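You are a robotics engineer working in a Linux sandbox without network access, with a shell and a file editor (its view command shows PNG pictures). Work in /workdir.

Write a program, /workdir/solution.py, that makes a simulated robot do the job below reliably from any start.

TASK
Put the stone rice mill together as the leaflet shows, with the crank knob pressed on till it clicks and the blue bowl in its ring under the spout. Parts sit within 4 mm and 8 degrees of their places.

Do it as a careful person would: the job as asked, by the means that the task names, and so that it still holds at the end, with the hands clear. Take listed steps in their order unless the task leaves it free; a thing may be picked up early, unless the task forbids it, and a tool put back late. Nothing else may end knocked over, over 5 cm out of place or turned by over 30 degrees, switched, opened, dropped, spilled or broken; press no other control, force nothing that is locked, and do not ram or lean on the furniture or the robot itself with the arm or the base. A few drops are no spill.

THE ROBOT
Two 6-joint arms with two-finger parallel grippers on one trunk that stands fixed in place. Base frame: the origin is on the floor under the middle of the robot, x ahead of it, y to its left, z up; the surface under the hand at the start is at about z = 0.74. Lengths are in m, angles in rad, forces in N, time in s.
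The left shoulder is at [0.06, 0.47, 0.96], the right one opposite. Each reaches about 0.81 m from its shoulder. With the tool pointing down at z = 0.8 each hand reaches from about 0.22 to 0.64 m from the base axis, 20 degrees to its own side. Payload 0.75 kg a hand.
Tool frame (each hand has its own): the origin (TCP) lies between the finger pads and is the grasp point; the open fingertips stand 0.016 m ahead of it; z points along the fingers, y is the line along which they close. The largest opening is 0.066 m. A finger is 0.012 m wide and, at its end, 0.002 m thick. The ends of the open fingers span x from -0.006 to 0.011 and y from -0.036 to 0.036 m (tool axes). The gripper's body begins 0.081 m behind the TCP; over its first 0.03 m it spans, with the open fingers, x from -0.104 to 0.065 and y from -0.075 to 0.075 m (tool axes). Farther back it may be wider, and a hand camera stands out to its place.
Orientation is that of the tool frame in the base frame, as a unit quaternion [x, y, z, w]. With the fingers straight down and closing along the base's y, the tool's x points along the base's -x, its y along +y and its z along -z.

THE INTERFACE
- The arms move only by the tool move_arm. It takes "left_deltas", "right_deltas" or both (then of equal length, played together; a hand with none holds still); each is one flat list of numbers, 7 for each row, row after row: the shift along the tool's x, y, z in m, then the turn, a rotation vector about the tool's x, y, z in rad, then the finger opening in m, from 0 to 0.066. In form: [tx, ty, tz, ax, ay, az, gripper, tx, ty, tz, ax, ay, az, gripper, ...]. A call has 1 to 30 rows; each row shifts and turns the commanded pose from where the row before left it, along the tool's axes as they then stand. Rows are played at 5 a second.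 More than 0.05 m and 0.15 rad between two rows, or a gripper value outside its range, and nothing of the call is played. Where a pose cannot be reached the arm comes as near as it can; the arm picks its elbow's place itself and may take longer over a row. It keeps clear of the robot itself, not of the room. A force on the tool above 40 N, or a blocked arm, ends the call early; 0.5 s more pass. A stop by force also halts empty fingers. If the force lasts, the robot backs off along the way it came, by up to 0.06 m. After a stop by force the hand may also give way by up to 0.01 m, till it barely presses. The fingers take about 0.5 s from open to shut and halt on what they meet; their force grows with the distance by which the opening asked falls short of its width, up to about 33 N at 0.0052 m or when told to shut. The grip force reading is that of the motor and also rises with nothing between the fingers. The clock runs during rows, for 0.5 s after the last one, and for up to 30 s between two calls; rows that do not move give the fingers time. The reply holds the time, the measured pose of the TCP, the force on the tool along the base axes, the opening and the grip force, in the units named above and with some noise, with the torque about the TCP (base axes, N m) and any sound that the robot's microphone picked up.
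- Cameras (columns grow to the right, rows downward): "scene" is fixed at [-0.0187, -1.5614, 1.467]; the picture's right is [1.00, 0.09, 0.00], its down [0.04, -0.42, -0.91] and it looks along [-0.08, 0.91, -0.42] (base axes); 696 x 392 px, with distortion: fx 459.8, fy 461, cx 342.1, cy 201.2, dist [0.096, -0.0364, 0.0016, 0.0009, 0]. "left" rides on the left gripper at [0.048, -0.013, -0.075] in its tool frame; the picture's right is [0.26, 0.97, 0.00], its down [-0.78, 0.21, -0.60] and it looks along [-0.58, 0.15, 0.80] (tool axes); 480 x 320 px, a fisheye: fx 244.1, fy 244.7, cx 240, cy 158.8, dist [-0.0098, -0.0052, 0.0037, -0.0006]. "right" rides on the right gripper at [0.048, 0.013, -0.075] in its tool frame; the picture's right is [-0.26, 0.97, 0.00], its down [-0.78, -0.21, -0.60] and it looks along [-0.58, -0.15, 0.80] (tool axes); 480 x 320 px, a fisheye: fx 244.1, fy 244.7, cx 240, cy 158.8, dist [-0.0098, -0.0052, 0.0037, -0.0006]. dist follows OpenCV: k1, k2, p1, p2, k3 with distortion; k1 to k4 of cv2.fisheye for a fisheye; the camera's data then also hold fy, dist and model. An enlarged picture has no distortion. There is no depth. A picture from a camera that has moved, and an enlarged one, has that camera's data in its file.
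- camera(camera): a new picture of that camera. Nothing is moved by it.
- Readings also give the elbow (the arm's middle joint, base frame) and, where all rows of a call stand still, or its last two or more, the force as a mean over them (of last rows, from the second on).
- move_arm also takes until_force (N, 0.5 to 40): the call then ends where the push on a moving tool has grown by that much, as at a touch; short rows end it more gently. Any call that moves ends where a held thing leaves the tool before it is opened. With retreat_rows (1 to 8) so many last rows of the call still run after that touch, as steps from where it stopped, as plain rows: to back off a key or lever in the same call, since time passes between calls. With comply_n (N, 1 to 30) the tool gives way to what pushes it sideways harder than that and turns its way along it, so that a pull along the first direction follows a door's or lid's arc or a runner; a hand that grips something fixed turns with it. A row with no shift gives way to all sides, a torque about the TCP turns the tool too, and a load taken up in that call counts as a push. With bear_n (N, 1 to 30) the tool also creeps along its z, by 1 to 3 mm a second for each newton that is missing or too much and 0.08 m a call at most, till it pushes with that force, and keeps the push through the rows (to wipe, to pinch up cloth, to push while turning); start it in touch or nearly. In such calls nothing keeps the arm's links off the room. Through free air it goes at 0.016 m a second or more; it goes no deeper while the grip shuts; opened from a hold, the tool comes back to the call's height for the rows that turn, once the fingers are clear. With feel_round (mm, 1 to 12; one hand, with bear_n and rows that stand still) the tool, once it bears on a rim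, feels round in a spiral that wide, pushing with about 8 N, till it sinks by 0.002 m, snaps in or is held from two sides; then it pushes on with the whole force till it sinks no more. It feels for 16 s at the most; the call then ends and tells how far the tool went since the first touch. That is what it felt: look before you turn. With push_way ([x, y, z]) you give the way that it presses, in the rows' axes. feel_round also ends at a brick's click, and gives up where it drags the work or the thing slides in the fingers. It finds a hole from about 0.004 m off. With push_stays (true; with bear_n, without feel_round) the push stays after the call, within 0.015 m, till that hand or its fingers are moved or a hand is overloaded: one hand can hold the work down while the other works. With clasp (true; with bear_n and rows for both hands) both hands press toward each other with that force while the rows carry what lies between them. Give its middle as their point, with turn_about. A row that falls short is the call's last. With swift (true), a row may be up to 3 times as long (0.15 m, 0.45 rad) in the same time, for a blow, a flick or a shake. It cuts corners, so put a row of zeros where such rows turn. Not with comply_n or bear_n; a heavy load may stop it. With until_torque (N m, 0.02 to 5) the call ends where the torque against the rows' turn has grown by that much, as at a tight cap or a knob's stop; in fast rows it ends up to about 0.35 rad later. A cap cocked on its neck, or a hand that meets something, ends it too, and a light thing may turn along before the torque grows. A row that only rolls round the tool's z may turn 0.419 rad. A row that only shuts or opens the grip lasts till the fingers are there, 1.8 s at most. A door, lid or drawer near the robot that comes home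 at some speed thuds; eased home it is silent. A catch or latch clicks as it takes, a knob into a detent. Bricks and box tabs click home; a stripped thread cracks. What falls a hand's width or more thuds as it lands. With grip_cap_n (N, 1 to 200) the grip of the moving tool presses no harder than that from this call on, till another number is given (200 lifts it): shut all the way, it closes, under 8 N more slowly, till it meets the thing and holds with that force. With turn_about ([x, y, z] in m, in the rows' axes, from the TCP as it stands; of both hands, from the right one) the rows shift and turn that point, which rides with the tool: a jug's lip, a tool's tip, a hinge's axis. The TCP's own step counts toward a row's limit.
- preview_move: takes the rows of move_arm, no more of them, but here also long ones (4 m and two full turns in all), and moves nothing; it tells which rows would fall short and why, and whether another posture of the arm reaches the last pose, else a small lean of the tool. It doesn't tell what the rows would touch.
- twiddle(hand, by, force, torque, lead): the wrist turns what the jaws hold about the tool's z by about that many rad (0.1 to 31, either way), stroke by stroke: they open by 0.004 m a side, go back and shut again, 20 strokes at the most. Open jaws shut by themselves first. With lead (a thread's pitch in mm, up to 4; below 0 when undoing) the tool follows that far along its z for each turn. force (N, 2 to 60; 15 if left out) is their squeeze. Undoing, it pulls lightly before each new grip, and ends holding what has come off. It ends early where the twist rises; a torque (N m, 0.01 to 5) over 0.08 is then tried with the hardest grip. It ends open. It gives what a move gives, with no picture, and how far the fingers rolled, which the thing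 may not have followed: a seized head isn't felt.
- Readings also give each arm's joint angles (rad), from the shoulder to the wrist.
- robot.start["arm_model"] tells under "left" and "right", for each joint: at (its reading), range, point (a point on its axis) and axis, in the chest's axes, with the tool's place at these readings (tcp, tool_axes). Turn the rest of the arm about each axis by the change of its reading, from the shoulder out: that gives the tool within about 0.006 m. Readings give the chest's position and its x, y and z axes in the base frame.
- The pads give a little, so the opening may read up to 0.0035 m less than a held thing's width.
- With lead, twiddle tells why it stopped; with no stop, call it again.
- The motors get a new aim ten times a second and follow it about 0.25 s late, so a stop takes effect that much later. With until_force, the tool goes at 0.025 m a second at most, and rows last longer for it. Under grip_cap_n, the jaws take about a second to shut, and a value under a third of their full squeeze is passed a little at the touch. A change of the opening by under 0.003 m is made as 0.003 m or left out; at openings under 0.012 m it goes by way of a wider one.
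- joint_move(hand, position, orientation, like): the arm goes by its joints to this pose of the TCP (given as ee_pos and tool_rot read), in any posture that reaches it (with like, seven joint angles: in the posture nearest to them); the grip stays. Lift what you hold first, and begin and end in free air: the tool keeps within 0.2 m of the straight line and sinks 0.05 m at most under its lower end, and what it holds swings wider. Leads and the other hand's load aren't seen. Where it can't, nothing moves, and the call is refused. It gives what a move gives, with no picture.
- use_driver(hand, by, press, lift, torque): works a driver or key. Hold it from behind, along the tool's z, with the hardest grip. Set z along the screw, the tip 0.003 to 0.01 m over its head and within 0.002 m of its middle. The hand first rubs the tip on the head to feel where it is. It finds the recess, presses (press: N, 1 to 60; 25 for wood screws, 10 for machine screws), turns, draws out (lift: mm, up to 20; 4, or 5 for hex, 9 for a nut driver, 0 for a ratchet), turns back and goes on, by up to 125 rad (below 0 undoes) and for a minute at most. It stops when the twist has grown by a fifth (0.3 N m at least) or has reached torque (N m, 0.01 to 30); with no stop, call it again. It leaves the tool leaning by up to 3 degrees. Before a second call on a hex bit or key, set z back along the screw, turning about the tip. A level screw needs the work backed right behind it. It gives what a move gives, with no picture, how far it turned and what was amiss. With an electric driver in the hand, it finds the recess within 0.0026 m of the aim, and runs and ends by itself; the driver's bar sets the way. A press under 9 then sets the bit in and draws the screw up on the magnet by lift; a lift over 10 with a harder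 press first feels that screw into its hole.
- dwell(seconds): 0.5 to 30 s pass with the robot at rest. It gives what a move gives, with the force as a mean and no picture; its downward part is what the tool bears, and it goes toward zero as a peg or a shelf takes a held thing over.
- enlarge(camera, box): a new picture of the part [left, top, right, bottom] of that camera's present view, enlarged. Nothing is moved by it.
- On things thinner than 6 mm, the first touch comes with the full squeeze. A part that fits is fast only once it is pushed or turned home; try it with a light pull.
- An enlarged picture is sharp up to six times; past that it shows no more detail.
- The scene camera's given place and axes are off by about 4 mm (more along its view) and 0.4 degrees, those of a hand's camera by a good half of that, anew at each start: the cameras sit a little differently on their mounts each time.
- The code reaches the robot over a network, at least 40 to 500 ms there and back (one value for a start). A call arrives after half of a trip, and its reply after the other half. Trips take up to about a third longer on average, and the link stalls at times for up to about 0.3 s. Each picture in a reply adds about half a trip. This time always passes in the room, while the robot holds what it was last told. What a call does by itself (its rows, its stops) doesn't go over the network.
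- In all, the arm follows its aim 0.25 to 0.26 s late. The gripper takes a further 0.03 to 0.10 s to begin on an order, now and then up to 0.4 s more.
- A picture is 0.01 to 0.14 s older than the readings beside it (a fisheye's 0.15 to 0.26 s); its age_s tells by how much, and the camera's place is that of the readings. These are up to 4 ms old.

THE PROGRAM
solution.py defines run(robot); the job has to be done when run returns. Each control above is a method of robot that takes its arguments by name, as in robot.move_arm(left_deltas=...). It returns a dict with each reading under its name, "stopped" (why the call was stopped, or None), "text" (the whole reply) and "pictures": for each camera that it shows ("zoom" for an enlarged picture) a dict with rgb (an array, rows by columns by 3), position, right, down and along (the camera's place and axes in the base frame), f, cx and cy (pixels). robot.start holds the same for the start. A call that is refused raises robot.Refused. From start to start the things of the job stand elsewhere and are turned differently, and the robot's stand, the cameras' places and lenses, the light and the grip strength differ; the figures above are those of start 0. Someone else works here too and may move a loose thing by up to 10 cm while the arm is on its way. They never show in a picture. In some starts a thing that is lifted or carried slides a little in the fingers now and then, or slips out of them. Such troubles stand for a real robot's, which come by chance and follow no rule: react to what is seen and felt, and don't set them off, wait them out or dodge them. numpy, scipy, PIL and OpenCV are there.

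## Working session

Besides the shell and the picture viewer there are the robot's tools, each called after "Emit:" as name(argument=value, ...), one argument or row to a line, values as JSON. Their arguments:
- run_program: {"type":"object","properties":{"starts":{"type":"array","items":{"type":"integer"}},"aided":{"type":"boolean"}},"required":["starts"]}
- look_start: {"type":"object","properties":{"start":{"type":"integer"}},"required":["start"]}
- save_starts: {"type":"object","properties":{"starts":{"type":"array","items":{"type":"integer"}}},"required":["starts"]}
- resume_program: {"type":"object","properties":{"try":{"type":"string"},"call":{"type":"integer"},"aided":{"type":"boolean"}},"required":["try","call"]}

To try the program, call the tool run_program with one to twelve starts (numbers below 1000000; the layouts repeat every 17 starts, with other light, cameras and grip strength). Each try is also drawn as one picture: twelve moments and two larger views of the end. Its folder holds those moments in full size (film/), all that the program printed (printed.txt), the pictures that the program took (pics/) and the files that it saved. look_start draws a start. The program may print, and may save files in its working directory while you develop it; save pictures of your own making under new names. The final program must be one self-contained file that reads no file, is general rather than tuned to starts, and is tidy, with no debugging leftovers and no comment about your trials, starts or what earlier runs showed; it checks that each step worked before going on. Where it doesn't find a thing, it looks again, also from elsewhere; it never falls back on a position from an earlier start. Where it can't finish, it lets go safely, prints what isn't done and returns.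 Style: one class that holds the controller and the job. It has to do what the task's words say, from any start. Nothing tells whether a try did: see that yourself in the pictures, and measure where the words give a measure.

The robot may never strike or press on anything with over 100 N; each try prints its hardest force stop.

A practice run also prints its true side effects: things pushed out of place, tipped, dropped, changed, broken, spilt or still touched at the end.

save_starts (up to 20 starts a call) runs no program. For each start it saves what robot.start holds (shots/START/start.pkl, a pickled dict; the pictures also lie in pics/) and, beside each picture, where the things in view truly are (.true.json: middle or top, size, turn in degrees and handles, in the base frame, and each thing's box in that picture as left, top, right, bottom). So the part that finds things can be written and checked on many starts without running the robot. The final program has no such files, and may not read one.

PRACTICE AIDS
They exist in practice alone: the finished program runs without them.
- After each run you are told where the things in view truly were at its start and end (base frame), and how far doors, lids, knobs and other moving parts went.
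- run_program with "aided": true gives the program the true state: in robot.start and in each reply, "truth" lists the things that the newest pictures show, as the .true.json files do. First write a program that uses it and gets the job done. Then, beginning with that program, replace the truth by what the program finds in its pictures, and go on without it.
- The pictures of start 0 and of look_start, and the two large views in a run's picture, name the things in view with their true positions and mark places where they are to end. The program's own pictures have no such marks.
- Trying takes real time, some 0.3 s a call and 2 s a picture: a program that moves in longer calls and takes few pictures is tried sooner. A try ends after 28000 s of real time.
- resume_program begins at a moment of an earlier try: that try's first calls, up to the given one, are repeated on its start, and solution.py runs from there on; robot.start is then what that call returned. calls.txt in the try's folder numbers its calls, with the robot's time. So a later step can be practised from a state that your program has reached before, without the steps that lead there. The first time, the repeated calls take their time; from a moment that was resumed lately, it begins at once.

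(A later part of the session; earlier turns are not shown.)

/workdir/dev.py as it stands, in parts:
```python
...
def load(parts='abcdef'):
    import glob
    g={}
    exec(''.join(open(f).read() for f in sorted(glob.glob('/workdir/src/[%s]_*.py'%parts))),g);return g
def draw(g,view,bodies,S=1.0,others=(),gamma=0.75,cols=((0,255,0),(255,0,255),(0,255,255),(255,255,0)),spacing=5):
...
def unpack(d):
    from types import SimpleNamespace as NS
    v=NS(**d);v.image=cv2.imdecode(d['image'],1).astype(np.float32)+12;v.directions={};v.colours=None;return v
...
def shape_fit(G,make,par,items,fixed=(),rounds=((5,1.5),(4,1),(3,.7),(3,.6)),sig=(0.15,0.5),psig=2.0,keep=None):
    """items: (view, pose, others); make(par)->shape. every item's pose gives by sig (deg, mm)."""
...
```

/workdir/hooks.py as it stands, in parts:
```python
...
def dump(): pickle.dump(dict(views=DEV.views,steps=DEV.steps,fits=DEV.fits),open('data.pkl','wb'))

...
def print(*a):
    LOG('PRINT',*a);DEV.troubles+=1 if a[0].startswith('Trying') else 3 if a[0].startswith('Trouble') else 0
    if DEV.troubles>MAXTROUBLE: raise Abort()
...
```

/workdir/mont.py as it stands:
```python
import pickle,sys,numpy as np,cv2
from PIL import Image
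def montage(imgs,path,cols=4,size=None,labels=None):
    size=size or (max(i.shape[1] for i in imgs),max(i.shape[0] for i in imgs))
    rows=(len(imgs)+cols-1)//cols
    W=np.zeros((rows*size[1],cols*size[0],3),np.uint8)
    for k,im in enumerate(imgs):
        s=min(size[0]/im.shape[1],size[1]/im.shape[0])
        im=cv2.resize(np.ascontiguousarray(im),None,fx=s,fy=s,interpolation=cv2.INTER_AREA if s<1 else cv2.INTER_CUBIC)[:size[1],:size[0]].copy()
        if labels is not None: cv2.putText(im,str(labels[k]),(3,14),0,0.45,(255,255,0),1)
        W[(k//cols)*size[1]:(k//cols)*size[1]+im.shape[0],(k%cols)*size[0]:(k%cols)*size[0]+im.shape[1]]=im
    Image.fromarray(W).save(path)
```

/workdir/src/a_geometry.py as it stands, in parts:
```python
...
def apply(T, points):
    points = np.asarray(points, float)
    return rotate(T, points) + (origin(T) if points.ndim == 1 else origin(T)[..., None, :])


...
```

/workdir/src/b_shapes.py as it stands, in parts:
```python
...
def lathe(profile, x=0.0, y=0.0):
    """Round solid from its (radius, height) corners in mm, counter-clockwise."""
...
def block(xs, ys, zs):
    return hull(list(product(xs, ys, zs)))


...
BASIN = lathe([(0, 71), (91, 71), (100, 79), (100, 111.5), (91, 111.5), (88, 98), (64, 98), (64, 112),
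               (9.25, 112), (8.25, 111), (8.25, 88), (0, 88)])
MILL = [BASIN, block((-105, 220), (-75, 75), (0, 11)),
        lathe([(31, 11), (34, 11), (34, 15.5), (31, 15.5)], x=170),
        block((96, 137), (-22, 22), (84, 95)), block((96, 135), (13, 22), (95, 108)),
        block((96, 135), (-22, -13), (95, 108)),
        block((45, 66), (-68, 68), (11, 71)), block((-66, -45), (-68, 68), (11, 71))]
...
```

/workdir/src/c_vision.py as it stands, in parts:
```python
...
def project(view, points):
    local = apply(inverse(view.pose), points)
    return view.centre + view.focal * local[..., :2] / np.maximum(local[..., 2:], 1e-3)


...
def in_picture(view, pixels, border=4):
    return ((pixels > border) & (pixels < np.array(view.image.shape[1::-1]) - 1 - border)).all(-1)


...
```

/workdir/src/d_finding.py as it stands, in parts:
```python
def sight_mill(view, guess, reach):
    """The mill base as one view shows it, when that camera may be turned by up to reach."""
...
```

```bash
cd /workdir && cat hooks.py; cat sm.sh; cat fv.py
```

```text
# ======================= DEV HOOKS =======================
import pickle, time as _time, traceback, os
_log=open('log.txt','w')
def LOG(*a):
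    with np.printoptions(precision=2,suppress=True,linewidth=200): _log.write(' '.join(map(str,a))+'\n');_log.flush()
def pack(v):
    d=dict(vars(v));d['image']=cv2.imencode('.jpg',np.clip(v.image-12+.5,0,255).astype(np.uint8),[cv2.IMWRITE_JPEG_QUALITY,97,cv2.IMWRITE_JPEG_SAMPLING_FACTOR,cv2.IMWRITE_JPEG_SAMPLING_FACTOR_444])[1];d['directions']={};d['colours']=None;return d
DEV=Record(views=[],calls=0,steps=[],depth=0,fits=[],m=None)
class Spy:
    def __init__(s,r): s.r=r;s.start=r.start;s.Refused=r.Refused
    def __getattr__(s,n):
        def call(**k):
            DEV.calls+=1
            out=getattr(s.r,n)(**k)
            if out.get('stopped'): LOG('  STOP',out['stopped'])
            for line in out.get('text','').split('\n'):
                if any(w in line.lower() for w in('sound','click','snap','thud','heard','short','cannot','could not')): LOG('  TEXT',line[:200])
            if 'truth' in out: DEV.truth=out['truth']
            return out
        return call
def lite(b): return Record(name=getattr(b,'name','mill'),pose=b.pose,match=getattr(b,'match',0),seen=getattr(b,'seen',0))
def snapshot(m,tag):
    d={k:v for k,v in vars(m).items() if k not in('robot','lens','readings') and not callable(v)}
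    d['parts']={n:{k:getattr(p,k) for k in('pose','score','in_hand','seated')} for n,p in m.parts.items()};d['held']={h:p and p.name for h,p in m.held.items()}
    for k in('table','mill','board','leaflet'): d[k]=d[k].pose
    d['lens']={h:{**{k:l[k] for k in('cx','cy','f')},'rgb':np.zeros((320,480,0))} for h,l in m.lens.items()};d['readings']={k:v for k,v in m.readings.items() if k not in('pictures','truth')}
    pickle.dump(d,open('state_%03d.pkl'%DEV.calls,'wb'));LOG('SNAP',DEV.calls,tag)
def restore(robot,d,calls):
    m=MillAssembler.__new__(MillAssembler);vars(m).update(d);m.robot=robot;DEV.calls=calls
    m.parts={p.name:p for p in leaflet_parts()}
    for n,p in m.parts.items(): vars(p).update(d['parts'][n])
    m.held={h:m.parts.get(n) for h,n in d['held'].items()}
    m.table=Record(shape=[block((150,1000),(-1000,1000),(-40,0))],pose=d['table']);m.mill=Record(shape=MILL,pose=d['mill']);m.board=Record(shape=BOARD,pose=d['board']);m.leaflet=Record(shape=LEAFLET,pose=d['leaflet'])
    return m
def trace(name,before=None,after=None):
    f=getattr(MillAssembler,name)
    def g(m,*a,**k):
        if before: before(m,*a,**k)
        t=_time.process_time()
        try: r=f(m,*a,**k)
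        except RuntimeError as e:
            if not hasattr(e,'told'): e.told=1;LOG('  RAISE',name,e)
            raise
        DEV.cpu=_time.process_time()-t
        if after: after(m,r,*a,**k)
        return r
    setattr(MillAssembler,name,g)
def pstr(p): return '%s %.2f %s t%.0f y%.0f'%(p.name,p.score,(middle_of(p)*1e3).round(1),np.arccos(np.clip(p.pose[2,2],-1,1))/DEG,heading(p.pose[:3,2 if abs(p.pose[2,2])<.7 else 0])/DEG) if p.pose is not None else p.name+' none'
def tstr(T): return '%.0f%s'%(np.arccos(-T[2,2])/DEG,'^' if T[2,0]>.02 else '')
def a_look(m,v,*a): v.call=DEV.calls;DEV.views.append(pack(v))
def a_step(m,r,h,w,adv=0,*a,**k):
    e=m.miss(h,w)
    DEV.steps.append(dict(call=DEV.calls,hand=h,want=w,tool=m.tool(h),aim=m.aimed(h),t=m.readings['time'],force=m.readings[h+'_ft_force'],held=m.held[h] and m.held[h].name))
    R=spin(Z,-heading(origin(w)-SHOULDER[h]));g=gap(m.tool(h),m.aimed(h))
    LOG('    s%d err'%DEV.calls,(rotate(R,e[3:])*1e3).round(1),(rotate(R,e[:3])/DEG).round(1),'aim',(rotate(R,g[3:])*1e3).round(1),'F',rotate(R,np.array(m.readings[h+'_ft_force'])).round(0))
_fit=fit
def fit(loose,views,*a,**k):
    _fit(loose,views,*a,**k);DEV.fit=([lite(b) for b,_ in loose],[v.call for v in views if hasattr(v,'call')])
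def b_load(m,h,*a): DEV.ih=m.held[h].in_hand
def a_load(m,r,h,views,*tg):
    p=m.held[h];DEV.fits.append(([lite(b) for b in(p,*r)],[v.call for v in views]));g=gap(DEV.ih,p.in_hand)
    LOG('  load#%d c%d %s %.2f slid'%(len(DEV.fits)-1,DEV.calls,p.name,p.match),(g[3:]*1e3).round(1),(g[:3]/DEG).round(1),'tilt %.1f'%(np.arccos(min(1,p.pose[2,2]))/DEG),*[x for t in r for x in('| tgt %.2f/%d'%(t.match,t.seen),((apply(t.pose,p.mouth)-apply(t.source.pose,p.mouth))*1e3).round(1),'rel',((origin(p.pose)-apply(t.pose,p.mouth))*1e3).round(1))],'cpu %.1f'%DEV.cpu)
def a_refresh(m,r,h,p): DEV.fits.append(([lite(p)],[DEV.views[-1]['call']]));LOG('  refresh#%d'%(len(DEV.fits)-1),pstr(p),'cpu %.1f'%DEV.cpu)
_identify=identify
def identify(part,view,*a):
    t=_time.process_time();b=_identify(part,view,*a)
    if b.score>0: DEV.fits.append(([lite(b)],[view.call]));LOG('    identify#%d'%(len(DEV.fits)-1),pstr(b),'cpu %.1f'%(_time.process_time()-t))
    return b
trace('look',None,a_look);trace('steer',None,a_step);trace('sight_load',b_load,a_load);trace('refresh',None,a_refresh)
trace('calibrate',None,lambda m,r:LOG('calibrated',DEV.calls,origin(m.mill.pose)*1e3,heading(m.mill.pose[:3,0])/DEG,'cpu %.0f'%DEV.cpu))
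trace('find_board',None,lambda m,r:LOG('board',DEV.calls,origin(m.board.pose)*1e3,heading(m.board.pose[:3,0])/DEG,'cpu %.0f'%DEV.cpu))
trace('scan',lambda m,h,t,s:LOG('  scan',DEV.calls,h,t));trace('survey',lambda m:DEV.__setattr__('sc',[p for p in m.parts.values() if p.score<1]),lambda m,r:DEV.sc and LOG('surveyed',DEV.calls,'cpu %.0f'%DEV.cpu,*['\n   '+pstr(p) for p in DEV.sc]))
trace('review',lambda m:snapshot(m,''));trace('seek',lambda m,p,x:LOG('  SEEK',p.name,x));trace('plan',None,lambda m,r,p:LOG('PLAN',p.name,r.take.hand,'cost %.1f'%r.cost,tstr(r.take.tool),'drag' if r.place.dragged else 'seat' if r.place.seat else origin(r.place.poses[0]),'t=%.0f cpu %.1f'%(m.readings['time'],DEV.cpu)))
trace('set_fingers',None,lambda m,r,h,o:LOG('  fingers',DEV.calls,'%.1f -> %.1f  %.0fN'%(o*1e3,m.width(h)*1e3,m.readings[h+'_finger_force'])))
trace('press',lambda m,*a:LOG('    press'),lambda m,r,*a:LOG('  pressed c%d to %.1f'%(DEV.calls,r*1e3)));trace('wiggle',lambda m,h,r:LOG('  wiggle %.1f'%(r*1e3)))
trace('approach',None,lambda m,r,h,g,*a,**k:LOG('  approached c%d'%DEV.calls,(m.miss(h,g)[3:]*1e3).round(1)))
trace('insert',lambda m,h,o,l:DEV.__setattr__('hand',h) or LOG(' insert',DEV.calls,tstr(o.tool),joints(h,o.tool)));trace('set_down',lambda m,h,o:LOG(' set_down',DEV.calls,tstr(o.tool)))
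trace('watch',None,lambda m,r,h,t,*a:LOG('  watch',len(r),'%.2f'%norm(origin(m.camera_on(other(h),m.tool(other(h))))-t)))
for n in('travel','check_grip','sight_seat','pick'): trace(n)
def dump(): pickle.dump(dict(views=DEV.views,steps=DEV.steps,fits=DEV.fits),open('data.pkl','wb'))

def fake_survey(m):
    T={};exec(open('/workdir/truth_dev.py').read(),T);tr={t['name']:t for t in T['TRUTH'][int(os.getcwd().split('start')[-1].split('/')[0])%17]}
    N={'peg':'pivot peg','bush':'bronze bush','stone':'top stone','pin':'crank pin','grip':'crank grip','knob':'crank knob','hopper':'rice hopper','bowl':'small blue bowl'}
    t=tr['mill base'];G=m.mill.pose@inverse(shift([*t['centre'][:2],0.752])@spin(Z,t['yaw']*DEG)@shift([-0.0575,0,0]))
    b=tr['mill board'];board=Record(shape=BOARD,pose=shift([*b['centre'][:2],.752])@spin(Z,b['yaw']*DEG));m.board.pose=m.leaflet.pose=G@board.pose
    for n,p in m.parts.items():
        t=tr[N[n]];tilt=t['tilt'] if t['tilt']>5 else 0;rest=min(p.rests,key=lambda r:abs(np.arccos(r[2,2])/DEG-tilt))
        c=np.array(t['centre']);c[2]=.752 if supported(c*[1,1,0]+.752*Z,[board]) else .74
        if n=='hopper' and tilt: t=dict(t,yaw=-90)
        p.pose=G@shift(c)@spin(Z,(t['yaw']-90*(tilt>0))*DEG)@rest@shift([-0.0175*(n=='stone'),0,0]);p.score=1.0

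trace('travel',None,lambda m,r,h,g:m.held[h] and LOG('  carried c%d'%DEV.calls,(gap(m.tool(h),g)[3:]*1e3).round(1),joints(h,m.tool(h))))
trace('push_bar',lambda m,a:LOG(' push_bar c%d %.1f'%(DEV.calls,a/DEG)),lambda m,r,a:LOG('  pushed'))
def a_stone(m,r,h,x): DEV.fits.append(DEV.fit);LOG('  stone#%d c%d left %.1f match %.2f'%(len(DEV.fits)-1,DEV.calls,r/DEG,DEV.fit[0][0].match))
trace('sight_stone',None,a_stone)

def a_play(m,r,h,poses):
    if m.load[h]<0: LOG('  bear c%d %.0f N z %.1f'%(DEV.calls,m.load[h],m.tool(h)[2,3]*1e3),(origin(m.tool(h))[:2]*1e3).round(1),np.array(m.readings[h+'_ft_force']),m.clicked)
trace('play',None,a_play)

class Abort(Exception): pass
DEV.troubles=0
def print(*a):
    LOG('PRINT',*a);DEV.troubles+=1 if a[0].startswith('Trying') else 3 if a[0].startswith('Trouble') else 0
    if DEV.troubles>MAXTROUBLE: raise Abort()
MAXTROUBLE=8
def a_confirm(m,r,p,h): DEV.fits.append(DEV.fit);b,par=DEV.fit[0];LOG('  confirm#%d %s %.2f/%d %.2f'%(len(DEV.fits)-1,p.name,b.match,b.seen,par.match),((origin(b.pose)-origin(m.seat_pose(p,par)))*1e3).round(1))
trace('confirm',None,a_confirm)
_settle=settle
def settle(body,views,others,reach):
    _settle(body,views,others,reach)
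    if reach==8*MM: DEV.fits.append(DEV.fit);LOG('    review#%d'%(len(DEV.fits)-1),pstr(body))

_bp=best_poke
def best_poke(*a):
    h,t=_bp(*a);LOG('  poke',h,(apply(t,[.002,0,FINGER_TIP])*1e3).round(),t[:3,2].round(2));return h,t
#!/bin/sh
# short summary of logs: ./sm.sh 025 [starts...]
r=$1; shift; for d in runs/${r}_start${1:-*}; do echo "== $d"; grep -E 'PLAN|PRINT|SEEK|TEXT|Error|File|confirm|push_bar|wiggle' $d/log.txt | sed -E 's/ cpu.*//; s/PLAN /\n/; s/ cost / /; s/PRINT/\n  !/; s/ +wiggle.*/ w/; s/ +confirm#([0-9]+) [a-z]+/ ok#\1/; s/ +push_bar/ push/; s/ +TEXT/ /; s/\(the readings.*//; s/  +/ /g' | cut -c1-170 | tr -d '\r' | awk 'NF{ if ($0 ~ /^ [^!]/) printf "%s", $0; else printf "\n%s", $0} END{print ""}' | grep -v '^$'; done
# python3 fv.py RUN id id ... [RUN id ...] : draws logged fits; vN = raw view of call N
from dev import *
G=load('abcde');globals().update(G);ims=[];L=[];size=400;cols=4
for a in sys.argv[1:]:
    if '=' in a: exec(a);continue
    if 'start' in a: D=pickle.load(open('runs/%s/data.pkl'%a,'rb'));V={v['call']:v for v in D['views']};run=a[9:];continue
    bodies,calls=([],[int(a[1:])]) if a[0]=='v' else D['fits'][int(a)]
    B=[Record(shape=SHAPES.get(b.name,MILL),pose=b.pose) for b in bodies]
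    for c in calls: ims.append(draw(G,unpack(V[c]),B,S=1.3,spacing=6,gamma=.6));L.append('%s #%s c%d'%(run,a,c))
montage(ims,'/tmp/a.png',min(cols,len(ims)),(size,size),L)
```

```bash
cd /workdir && cp -r src src_c7a
cat dev.py; ls runs | tail -30; ls shots | head -30
```

```text
import sys,pickle,numpy as np,cv2
sys.path.insert(0,'/workdir')
from mont import montage
np.set_printoptions(precision=2,suppress=True,linewidth=170)
def load(parts='abcdef'):
    import glob
    g={}
    exec(''.join(open(f).read() for f in sorted(glob.glob('/workdir/src/[%s]_*.py'%parts))),g);return g
def draw(g,view,bodies,S=1.0,others=(),gamma=0.75,cols=((0,255,0),(255,0,255),(0,255,255),(255,255,0)),spacing=5):
    img=np.clip(255*(np.clip(view.image-12,0,255)/255.)**gamma,0,255).astype(np.uint8)
    img=cv2.resize(img,None,fx=S,fy=S,interpolation=cv2.INTER_CUBIC)
    for k,b in enumerate(bodies):
        P,_=g['outline'](b,view,[o for o in (*bodies,*others) if o is not b],spacing)
        for p in g['project'](view,P):
            x,y=int(round((p[0]+.5)*S-.5)),int(round((p[1]+.5)*S-.5))
            if 0<=x<img.shape[1]-1 and 0<=y<img.shape[0]-1: img[y:y+(2 if S>1.2 else 1),x:x+(2 if S>1.2 else 1)]=cols[k%len(cols)]
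    return img
def unpack(d):
    from types import SimpleNamespace as NS
    v=NS(**d);v.image=cv2.imdecode(d['image'],1).astype(np.float32)+12;v.directions={};v.colours=None;return v
def datasets():
    import glob
    return {int(p.split('start')[1].split('/')[0]):p for p in sorted(glob.glob('/workdir/runs/00[89]_*/data.pkl'))}
def truth(start):
    from truth_dev import TRUTH
    return {t['name']:t for t in TRUTH[start%17]}
def shape_fit(G,make,par,items,fixed=(),rounds=((5,1.5),(4,1),(3,.7),(3,.6)),sig=(0.15,0.5),psig=2.0,keep=None):
    """items: (view, pose, others); make(par)->shape. every item's pose gives by sig (deg, mm)."""
    from types import SimpleNamespace as NS
    par=dict(par);keys=[k for k in par if k not in fixed];n=len(keys);P0=[T for _,T,_ in items];xp=np.zeros((len(items),6));g=NS(**G)
    pr=np.diag(1/np.r_[[sig[0]*g.DEG]*3,[sig[1]*g.MM]*3]**2)
    def raw(p,v,T,step):
        pcs=[pc for s in make(p) for pc in g.solid_rim(s,g.apply(g.inverse(T),g.origin(v.pose)),step)];P,Tn,N=(g.rotate(T,np.concatenate(c)) for c in zip(*pcs));return P+g.origin(T),Tn,N
    for L,s in rounds:
        data=[]
        for (v,T0,oth),x in zip(items,xp):
            c=g.apply(T0,make(par)[0].middle);T=g.twist(x,c)@T0;step=5.013*g.pixel_size(v,c);P,Tn,N=raw(par,v,T,step);ok=g.in_picture(v,g.project(v,P));eye=g.origin(v.pose)
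            for b in(NS(shape=make(par),pose=T),*oth,*v.blockers): Q=P+3e-4*N;ok&=g.hit(b,Q,eye-Q)>1
            if keep: ok&=keep(g.apply(g.inverse(T),P))
            if ok.sum()<3: data.append(None);continue
            uv=g.project(v,P[ok]);nr=g.unit(g.project(v,P[ok]+1e-4*Tn[ok])-uv)[:,::-1]*[1,-1];Js=np.zeros((ok.sum(),n))
            for j,k in enumerate(keys):
                for d in(1e-4,-1e-4):
                    P2=raw({**par,k:par[k]+d},v,T,step)[0]
                    if len(P2)==len(P): Js[:,j]=((g.project(v,P2[ok])-uv)*nr).sum(1)/d;break
            Js[abs(Js)>50]=0
            Jp=np.stack([((g.project(v,g.apply(g.twist(np.eye(6)[k]*1e-5,c),P[ok]))-uv)*nr).sum(1)/1e-5 for k in range(6)],1)
            data.append((Js,Jp,*g.nearby_edges(v,uv,nr,L)))
        xs=np.zeros(n);dp=0*xp
        for it in range(10):
            S=np.eye(n)/psig**2;gg=np.zeros(n);K=[];ws=[]
            for d,x,x0 in zip(data,dp,xp):
                if d is None: K.append(None);continue
                Js,Jp,off,st=d;l=np.minimum(st/.08,1)**2*np.exp(-.5*((off-(Js@xs+Jp@x)[:,None])/s)**2);t=l.sum(1)+1e-9;y=(l*off).sum(1)/t;w=t/(t+.08);ws.append(w.mean());w=w/(2*s)**2
                Hi=np.linalg.inv(Jp.T@(Jp*w[:,None])+pr);C=Js.T@(Jp*w[:,None]);gp=Jp.T@(w*y)-pr@x0;S+=Js.T@(Js*w[:,None])-C@Hi@C.T;gg+=Js.T@(w*y)-C@Hi@gp;K.append((Hi,C,gp))
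            xs=np.linalg.solve(S,gg);dp=np.array([np.zeros(6) if k is None else k[0]@(k[2]-k[1].T@xs) for k in K])
        for j,k in enumerate(keys): par[k]+=xs[j]
        xp=xp+dp
    print('fit',round(np.mean(ws),2),' '.join('%s=%.2f(%.2f)'%(k,par[k],s) for k,s in zip(keys,np.sqrt(np.diag(np.linalg.inv(S))))))
    return par,[g.twist(x,g.apply(T0,make(par)[0].middle))@T0 for x,T0 in zip(xp,P0)]
018_start3
018_start6
019_start3
019_start6
020_start13
020_start26
020_start3
021_start0
021_start4
021_start6
022_start0
023_start4
024_start4
025_start12
025_start2
025_start3
025_start8
026_start12
026_start2
026_start3
026_start8
027_start2
028_start0
028_start12
028_start3
028_start8
029_start0
029_start15
029_start3
029_start9
0
1
10
11
12
13
14
15
16
2
3
4
5
6
7
8
9
```

```bash
cd /workdir && grep -v '^    ' runs/029_start9/log.txt | tail -42 | cut -c1-220; grep -v '^    ' runs/029_start15/log.txt | tail -22 | cut -c1-220
```

```text
  scan 586 left [0.34 0.13 0.79]
surveyed 589 cpu 0 
   hopper 1.00 [331.7 110.3 774.1] t73 y-118
PLAN hopper left cost 3.3 33^ seat t=787 cpu 3.7
  refresh#85 hopper 1.00 [332.4 110.3 772.6] t74 y-118 cpu 0.7
  approached c605 [ 0.1  1.7 -0.4]
  fingers 606 0.0 -> 54.4  32N
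 insert 607 40 [-0.47  0.7   1.04 -0.71  1.33  1.55]
  carried c608 [-0.2  1.8 17.8] [-0.47  0.72  0.89 -0.69  1.46  1.44]
  watch 2 0.25
  load#86 c612 hopper 0.60 slid [-24.7   0.9  12.6] [ -1.9 -23.5   1. ] tilt 22.7 | tgt 0.76/333 [ 0.3 -0.3 -0.9] rel [ -9.4 -26.1  25.2] cpu 2.5
  approached c625 [-1.5  0.6 -0.1]
  load#87 c628 hopper 0.78 slid [-2.  -1.2  0.9] [ 1.9 -6.4 -0.5] tilt 6.9 | tgt 0.78/351 [ 0.5  0.3 -0.3] rel [ 0.1 -3.6 13.4] cpu 0.8
  approached c636 [-0.5  0.4 -0.3]
  pressed c644 to 2.1
  wiggle 2.0
  pressed c647 to 1.3
  load#88 c650 hopper 0.80 slid [ 1.2 -1.5 -1.6] [ 1.5  1.2 -0.3] tilt 0.9 | tgt 0.81/269 [ 0.7  0.2 -0.5] rel [  0.6  -1.3 -12.9] cpu 0.5
  fingers 652 66.0 -> 65.9  0N
  confirm#89 hopper 0.90/172 0.87 [ 2.1 -0.2  2.2]
SNAP 654 
PLAN bowl left cost 4.3 37 seat t=886 cpu 6.6
  refresh#91 bowl 1.00 [ 317.9 -113.   772. ] t0 y-72 cpu 0.2
  approached c668 [ 0.9 -1.5  1.2]
  fingers 669 0.0 -> 2.9  33N
 insert 670 37 [-0.35  1.12  0.68 -0.41  0.8   0.35]
  carried c672 [ 8.4 -3.3  7.9] [-0.23  0.9   1.   -0.5   0.8   0.53]
  watch 2 0.31
  load#92 c676 bowl 0.88 slid [-0.7 -0.1  0.2] [ 2.2 -3.7 -1.2] tilt 3.4 | tgt 0.81/516 [-0.9 -0.7  0.5] rel [-14.8  75.7  27.7] cpu 0.3
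  approached c684 [-0.3  0.8  0.3]
  approached c698 [-0.1  0.8 -0.4]
  load#93 c701 bowl 0.75 slid [ 0.2  1.  -0.3] [-0.5 -0.4  0.3] tilt 0.9 | tgt 0.78/557 [-0.1  0.7  0.5] rel [ 0.  -1.7 14.5] cpu 1.0
  approached c704 [ 1.6 -1.2  0.6]
  pressed c706 to 3.5
  wiggle 2.0
  pressed c708 to -0.6
  load#94 c711 bowl 0.80 slid [-0.3  0.6 -0.6] [-0.  0.  0.] tilt 0.4 | tgt 0.79/477 [-0.1  1.   0.5] rel [ 0.5  2.7 -4.1] cpu 0.5
  fingers 713 27.0 -> 27.4  0N
  confirm#95 bowl 0.87/194 0.81 [ 1.8  4.3 -0.9]
  fingers 720 66.0 -> 65.9  0N
PRINT The mill is put together.
SNAP 722 end
  fingers 771 66.0 -> 65.7  0N
  confirm#94 hopper 0.87/170 0.76 [0.1 0.5 2. ]
SNAP 773 
PLAN bowl left cost 1.4 12 seat t=912 cpu 0.3
  refresh#96 bowl 1.00 [320.6 198.1 772.4] t0 y-67 cpu 0.2
  approached c790 [0.1 0.  0.9]
  fingers 791 0.0 -> 1.9  33N
 insert 792 12 [-0.84  0.85  1.1   0.22  1.16  0.1 ]
  carried c793 [ 0.7 -2.  -2.1] [-0.86  0.88  0.9   0.21  1.34  0.12]
  watch 2 0.37
  load#97 c797 bowl 0.82 slid [ 0.2 -1.9 -0.2] [ 0.9  0.  -0. ] tilt 1.6 | tgt 0.81/398 [-0.   0.9 -0.3] rel [ -2.5 -23.9  35.3] cpu 0.3
  approached c802 [ 1.1  0.2 -0.1]
  approached c810 [-1.1 -1.7  0.8]
  load#98 c813 bowl 0.81 slid [-0.1 -0.1 -0.1] [-0. -0. -0.] tilt 0.1 | tgt 0.78/332 [-0.1  1.   0.2] rel [ 0.8  1.8 12.8] cpu 0.5
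  approached c825 [ 2.  -1.   0.5]
  pressed c829 to 0.3
  load#99 c832 bowl 0.81 slid [ 0.5 -0.2 -0.7] [-0.5  0.7  0. ] tilt 0.5 | tgt 0.79/243 [ 0.3  1.4 -0.6] rel [-0.5 -2.1 -2.7] cpu 0.5
  fingers 834 27.0 -> 27.0  0N
  confirm#100 bowl 0.83/145 0.81 [ 2.2  0.7 -0.4]
  fingers 840 66.0 -> 66.1  0N
PRINT The mill is put together.
SNAP 842 end
```

```bash
cd /workdir && ls runs/029_start9 | head -30; ls runs/029_start9/film; grep -n 'bowl' -i start0/pics/*.json | head; tail -60 runs/029_start9/log.txt | cut -c1-200 | tail -32
```

```text
calls.txt
data.pkl
film
film.png
log.txt
pics
printed.txt
solution.py
state_038.pkl
state_054.pkl
state_118.pkl
state_162.pkl
state_226.pkl
state_299.pkl
state_343.pkl
state_407.pkl
state_480.pkl
state_550.pkl
state_580.pkl
state_654.pkl
state_722.pkl
00_0s.png
01_44s.png
02_91s.png
03_117s.png
04_165s.png
05_232s.png
06_332s.png
07_462s.png
08_631s.png
09_740s.png
10_868s.png
11_986s.png
    s687 err [ 25.3 -39.2  -0. ] [-0.3 -0.1  0.2] aim [ 7.3  1.4 14.2] F [-23.  -3.   2.]
    s688 err [ 19.1 -32.2  -0.7] [0.  0.2 0.1] aim [ 6.5  1.1 13.6] F [-26.  -4.   2.]
    s689 err [ 15.  -24.1  -0.5] [ 0.2 -0.1 -0.4] aim [ 6.7  1.2 13.5] F [-26.  -3.   1.]
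    s690 err [ 10.3 -16.6  -0.2] [ 0.1 -0.1 -0.3] aim [ 6.5  1.  13.5] F [-27.  -3.   2.]
    s691 err [  6.9 -10.6  -0.5] [-0.  -0.2  0. ] aim [ 6.3  0.8 13.1] F [-27.  -3.  -0.]
    s692 err [ 5.  -8.7  0.7] [-0.  -0.1 -0.1] aim [ 6.6 -0.4 14. ] F [-28.  -3.   1.]
    s693 err [ 2.7 -6.6  0.4] [-0.2  0.  -0.2] aim [ 5.6 -0.4 14.1] F [-29.  -2.   1.]
    s694 err [ 2.7 -5.2 -0.4] [-0.   0.1  0.2] aim [ 5.5 -0.7 13.5] F [-6. -0.  1.]
    s695 err [ 2.6 -3.5 -0.2] [0.1 0.1 0.3] aim [ 5.9 -0.5 13.5] F [-14.  -1.   2.]
    s696 err [ 2.1 -1.5  0.7] [-0.1  0.1 -0. ] aim [ 6.4  0.5 14.2] F [-13.  -1.   2.]
    s697 err [ 0.3 -0.8  0.7] [-0.1  0.1 -0.2] aim [ 5.8  0.3 14.6] F [-27.  -3.   1.]
    s698 err [-0.4  0.6 -0.4] [-0.1  0.2 -0.3] aim [ 5.9  0.4 14. ] F [-27.  -1.   0.]
  approached c698 [-0.1  0.8 -0.4]
  load#93 c701 bowl 0.75 slid [ 0.2  1.  -0.3] [-0.5 -0.4  0.3] tilt 0.9 | tgt 0.78/557 [-0.1  0.7  0.5] rel [ 0.  -1.7 14.5] cpu 1.0
    s702 err [  0.1   3.2 -10.2] [-0.1 -0.1 -0.4] aim [ 5.3  3.3 13.9] F [-16.  -0.   2.]
    s703 err [ -1.2   2.5 -10.2] [-0.2  0.2 -0.2] aim [ 4.2  5.  11.2] F [6. 0. 3.]
    s704 err [ 2.  -0.4  0.6] [-0.  -0.3 -0.3] aim [ 6.3  3.8 19.4] F [15.  1. -0.]
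  approached c704 [ 1.6 -1.2  0.6]
    press
    s705 err [ 3.2 -0.4  0.4] [ 0.2 -0.6 -0.5] aim [ 7.5  3.7 20.8] F [ 9.  1. -2.]
    s706 err [ 1.4 -0.5 -3.5] [ 0.2 -0.1 -0.3] aim [ 6.1  3.6 15. ] F [-27.  -2.   1.]
  pressed c706 to 3.5
  wiggle 2.0
    press
    s708 err [ 0.8 -2.3  0.6] [ 0.3 -0.1 -0.7] aim [ 5.8  1.7 17.1] F [11.  1. -0.]
  pressed c708 to -0.6
  load#94 c711 bowl 0.80 slid [-0.3  0.6 -0.6] [-0.  0.  0.] tilt 0.4 | tgt 0.79/477 [-0.1  1.   0.5] rel [ 0.5  2.7 -4.1] cpu 0.5
  fingers 713 27.0 -> 27.4  0N
  confirm#95 bowl 0.87/194 0.81 [ 1.8  4.3 -0.9]
  fingers 720 66.0 -> 65.9  0N
PRINT The mill is put together.
SNAP 722 end
```

```bash
cd /workdir && export OMP_NUM_THREADS=1 && python3 fv.py size=480 cols=3 029_start9 94 95 029_start15 99 100 && cat t29.py
```

```text
from dev import *
G=load('abcde');globals().update(G)
items=[]
for run in ('028_start0','028_start3','028_start8','028_start12'):
    D=pickle.load(open('runs/%s/data.pkl'%run,'rb'));V={v['call']:v for v in D['views']};n=0
    for bodies,calls in D['fits']:
        if bodies[0].name=='pin' and bodies[0].match>.8 and n<9:
            for c in calls:
                v=unpack(V[c])
                if norm(origin(v.pose)-origin(bodies[0].pose))<.3:
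                    oth=[Record(shape=SHAPES.get(b.name,MILL),pose=b.pose) for b in bodies[1:]]
                    items.append((v,bodies[0].pose,oth));n+=1
print(len(items))
make=lambda p:[lathe([(0,0),(p['r0'],0),(p['r1'],p['c']),(p['r1'],p['a']),(p['R'],p['a']),(p['R'],p['b']),(p['r2'],p['b']),(p['r2'],p['L']-p['d']),(p['r3'],p['L']),(0,p['L'])])]
for a,b,L in ((22,27,91),(20,25,90)):
    r=shape_fit(G,make,dict(r0=4.8,r1=6,c=1.2,a=a,b=b,R=11.9,r2=5.9,L=L,d=1,r3=5),items,sig=(1,1.5),rounds=((5,1.5),(4,1),(3,.7),(3,.6),(3,.6)))
    print(r[0] if isinstance(r,tuple) else r)
```

View /tmp/a.png

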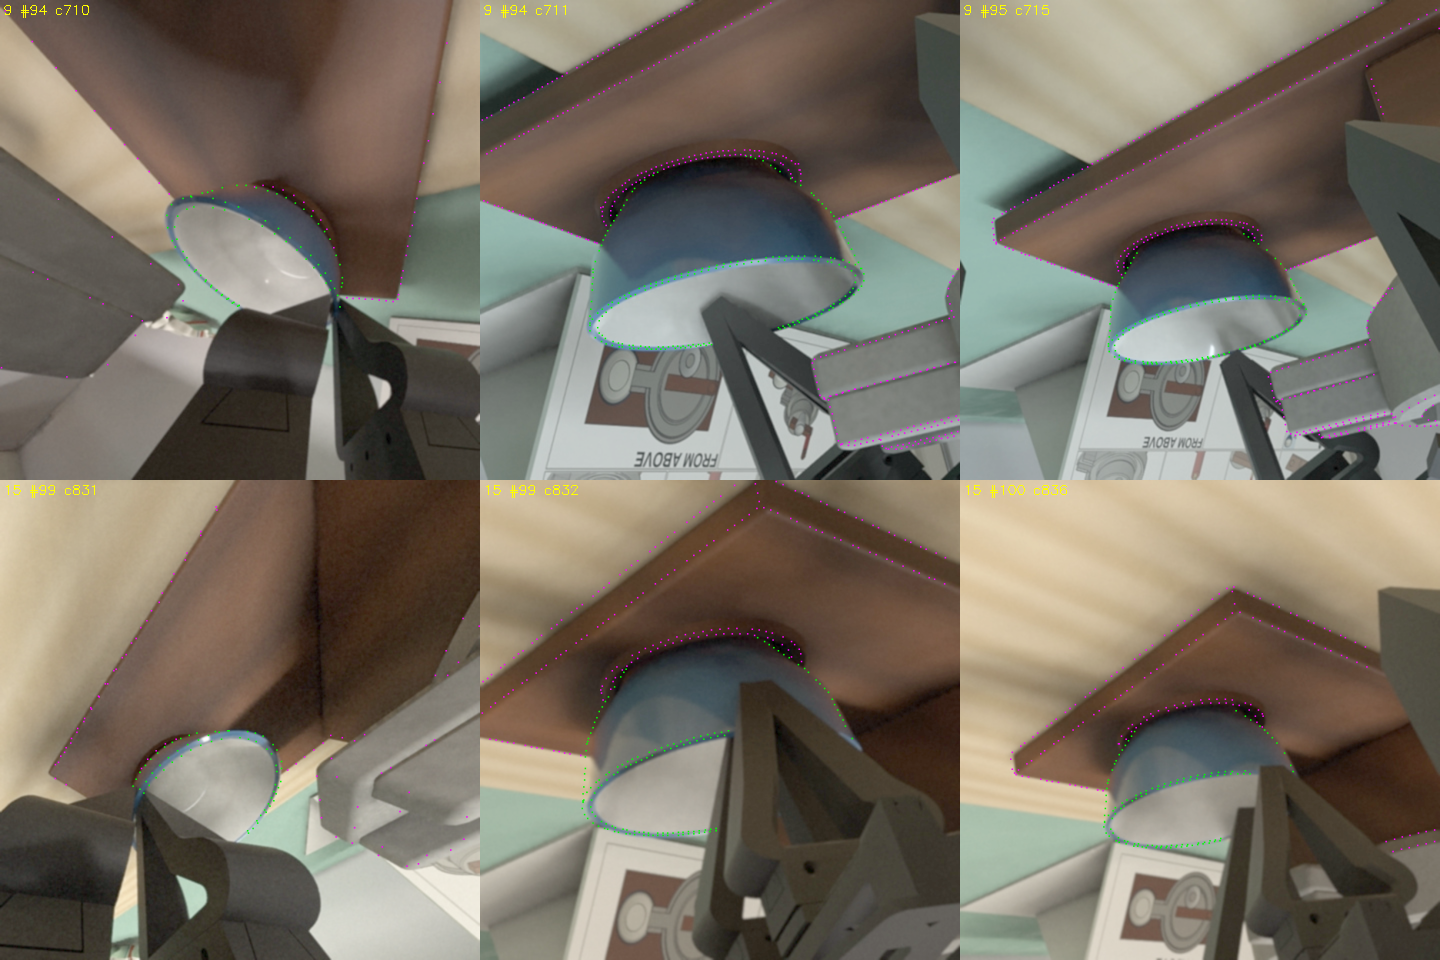

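```bash
cd /workdir && export OMP_NUM_THREADS=1 && cat > t30.py <<'EOF'
from dev import *
G=load('abcde');globals().update(G)
items=[]
for run in ('028_start0','028_start3','028_start8','028_start12','029_start9','029_start15'):
    D=pickle.load(open('runs/%s/data.pkl'%run,'rb'));import glob
    st=pickle.load(open(sorted(glob.glob('runs/%s/state_*'%run))[0],'rb'))
    n=0
    for d in D['views'][1:17]:
        v=unpack(d);m=sight_mill(v,st['mill'],0.16 if n<3 or 8<=n<11 else .06);n+=1
        if m.match>.6 and in_picture(v,project(v,apply(m.pose,[.17,0,.015])),30): items.append((v,m.pose,[]))
print(len(items));pickle.dump([(dict(vars(v),directions={}),T) for v,T,_ in items],open('/tmp/ring.pkl','wb'))
make=lambda p:[BASIN,block((p['x0'],p['x1']),(-p['w'],p['w']),(0,p['t'])),lathe([(p['ri'],p['t']),(p['ro'],p['t']),(p['ro'],p['h']),(p['ri'],p['h'])],x=p['x']),*MILL[3:]]
for ri,ro,x,h in((31,34,170,15.5),(32,36,169,15),(30,35,170,15)):
    par,poses=shape_fit(G,make,dict(x0=-105,x1=220,w=75,t=11,ri=ri,ro=ro,h=h,x=x),items,sig=(.3,1),rounds=((5,1.5),(4,1),(3,.7),(3,.6)))
ims=[]
for (v,_,_),T in list(zip(items,poses))[::max(1,len(items)//12)][:12]:
    im=draw(G,v,[Record(shape=make(par),pose=T)],S=4,spacing=5,gamma=.5);x,y=(project(v,apply(T,[.17,0,.015]))*4).astype(int);x,y=np.clip([x,y],260,1920-260)
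    ims.append(im[y-260:y+260,x-260:x+260])
montage(ims,'/tmp/a.png',4,(400,400))
EOF
time python3 t30.py
```

```text
88
fit 0.84 x0=-104.71(0.03) x1=220.19(0.08) w=74.71(0.02) t=10.96(0.04) ri=30.95(0.03) ro=33.94(0.03) h=15.56(0.06) x=170.46(0.05)
fit 0.84 x0=-104.72(0.03) x1=220.28(0.08) w=74.70(0.02) t=10.96(0.04) ri=32.76(0.04) ro=32.82(0.03) h=13.33(0.06) x=170.24(0.05)
fit 0.84 x0=-104.71(0.03) x1=220.19(0.08) w=74.71(0.02) t=10.96(0.04) ri=30.95(0.03) ro=33.94(0.03) h=15.56(0.06) x=170.47(0.05)
real	3m29.708s
user	3m23.150s
sys	0m5.734s
```

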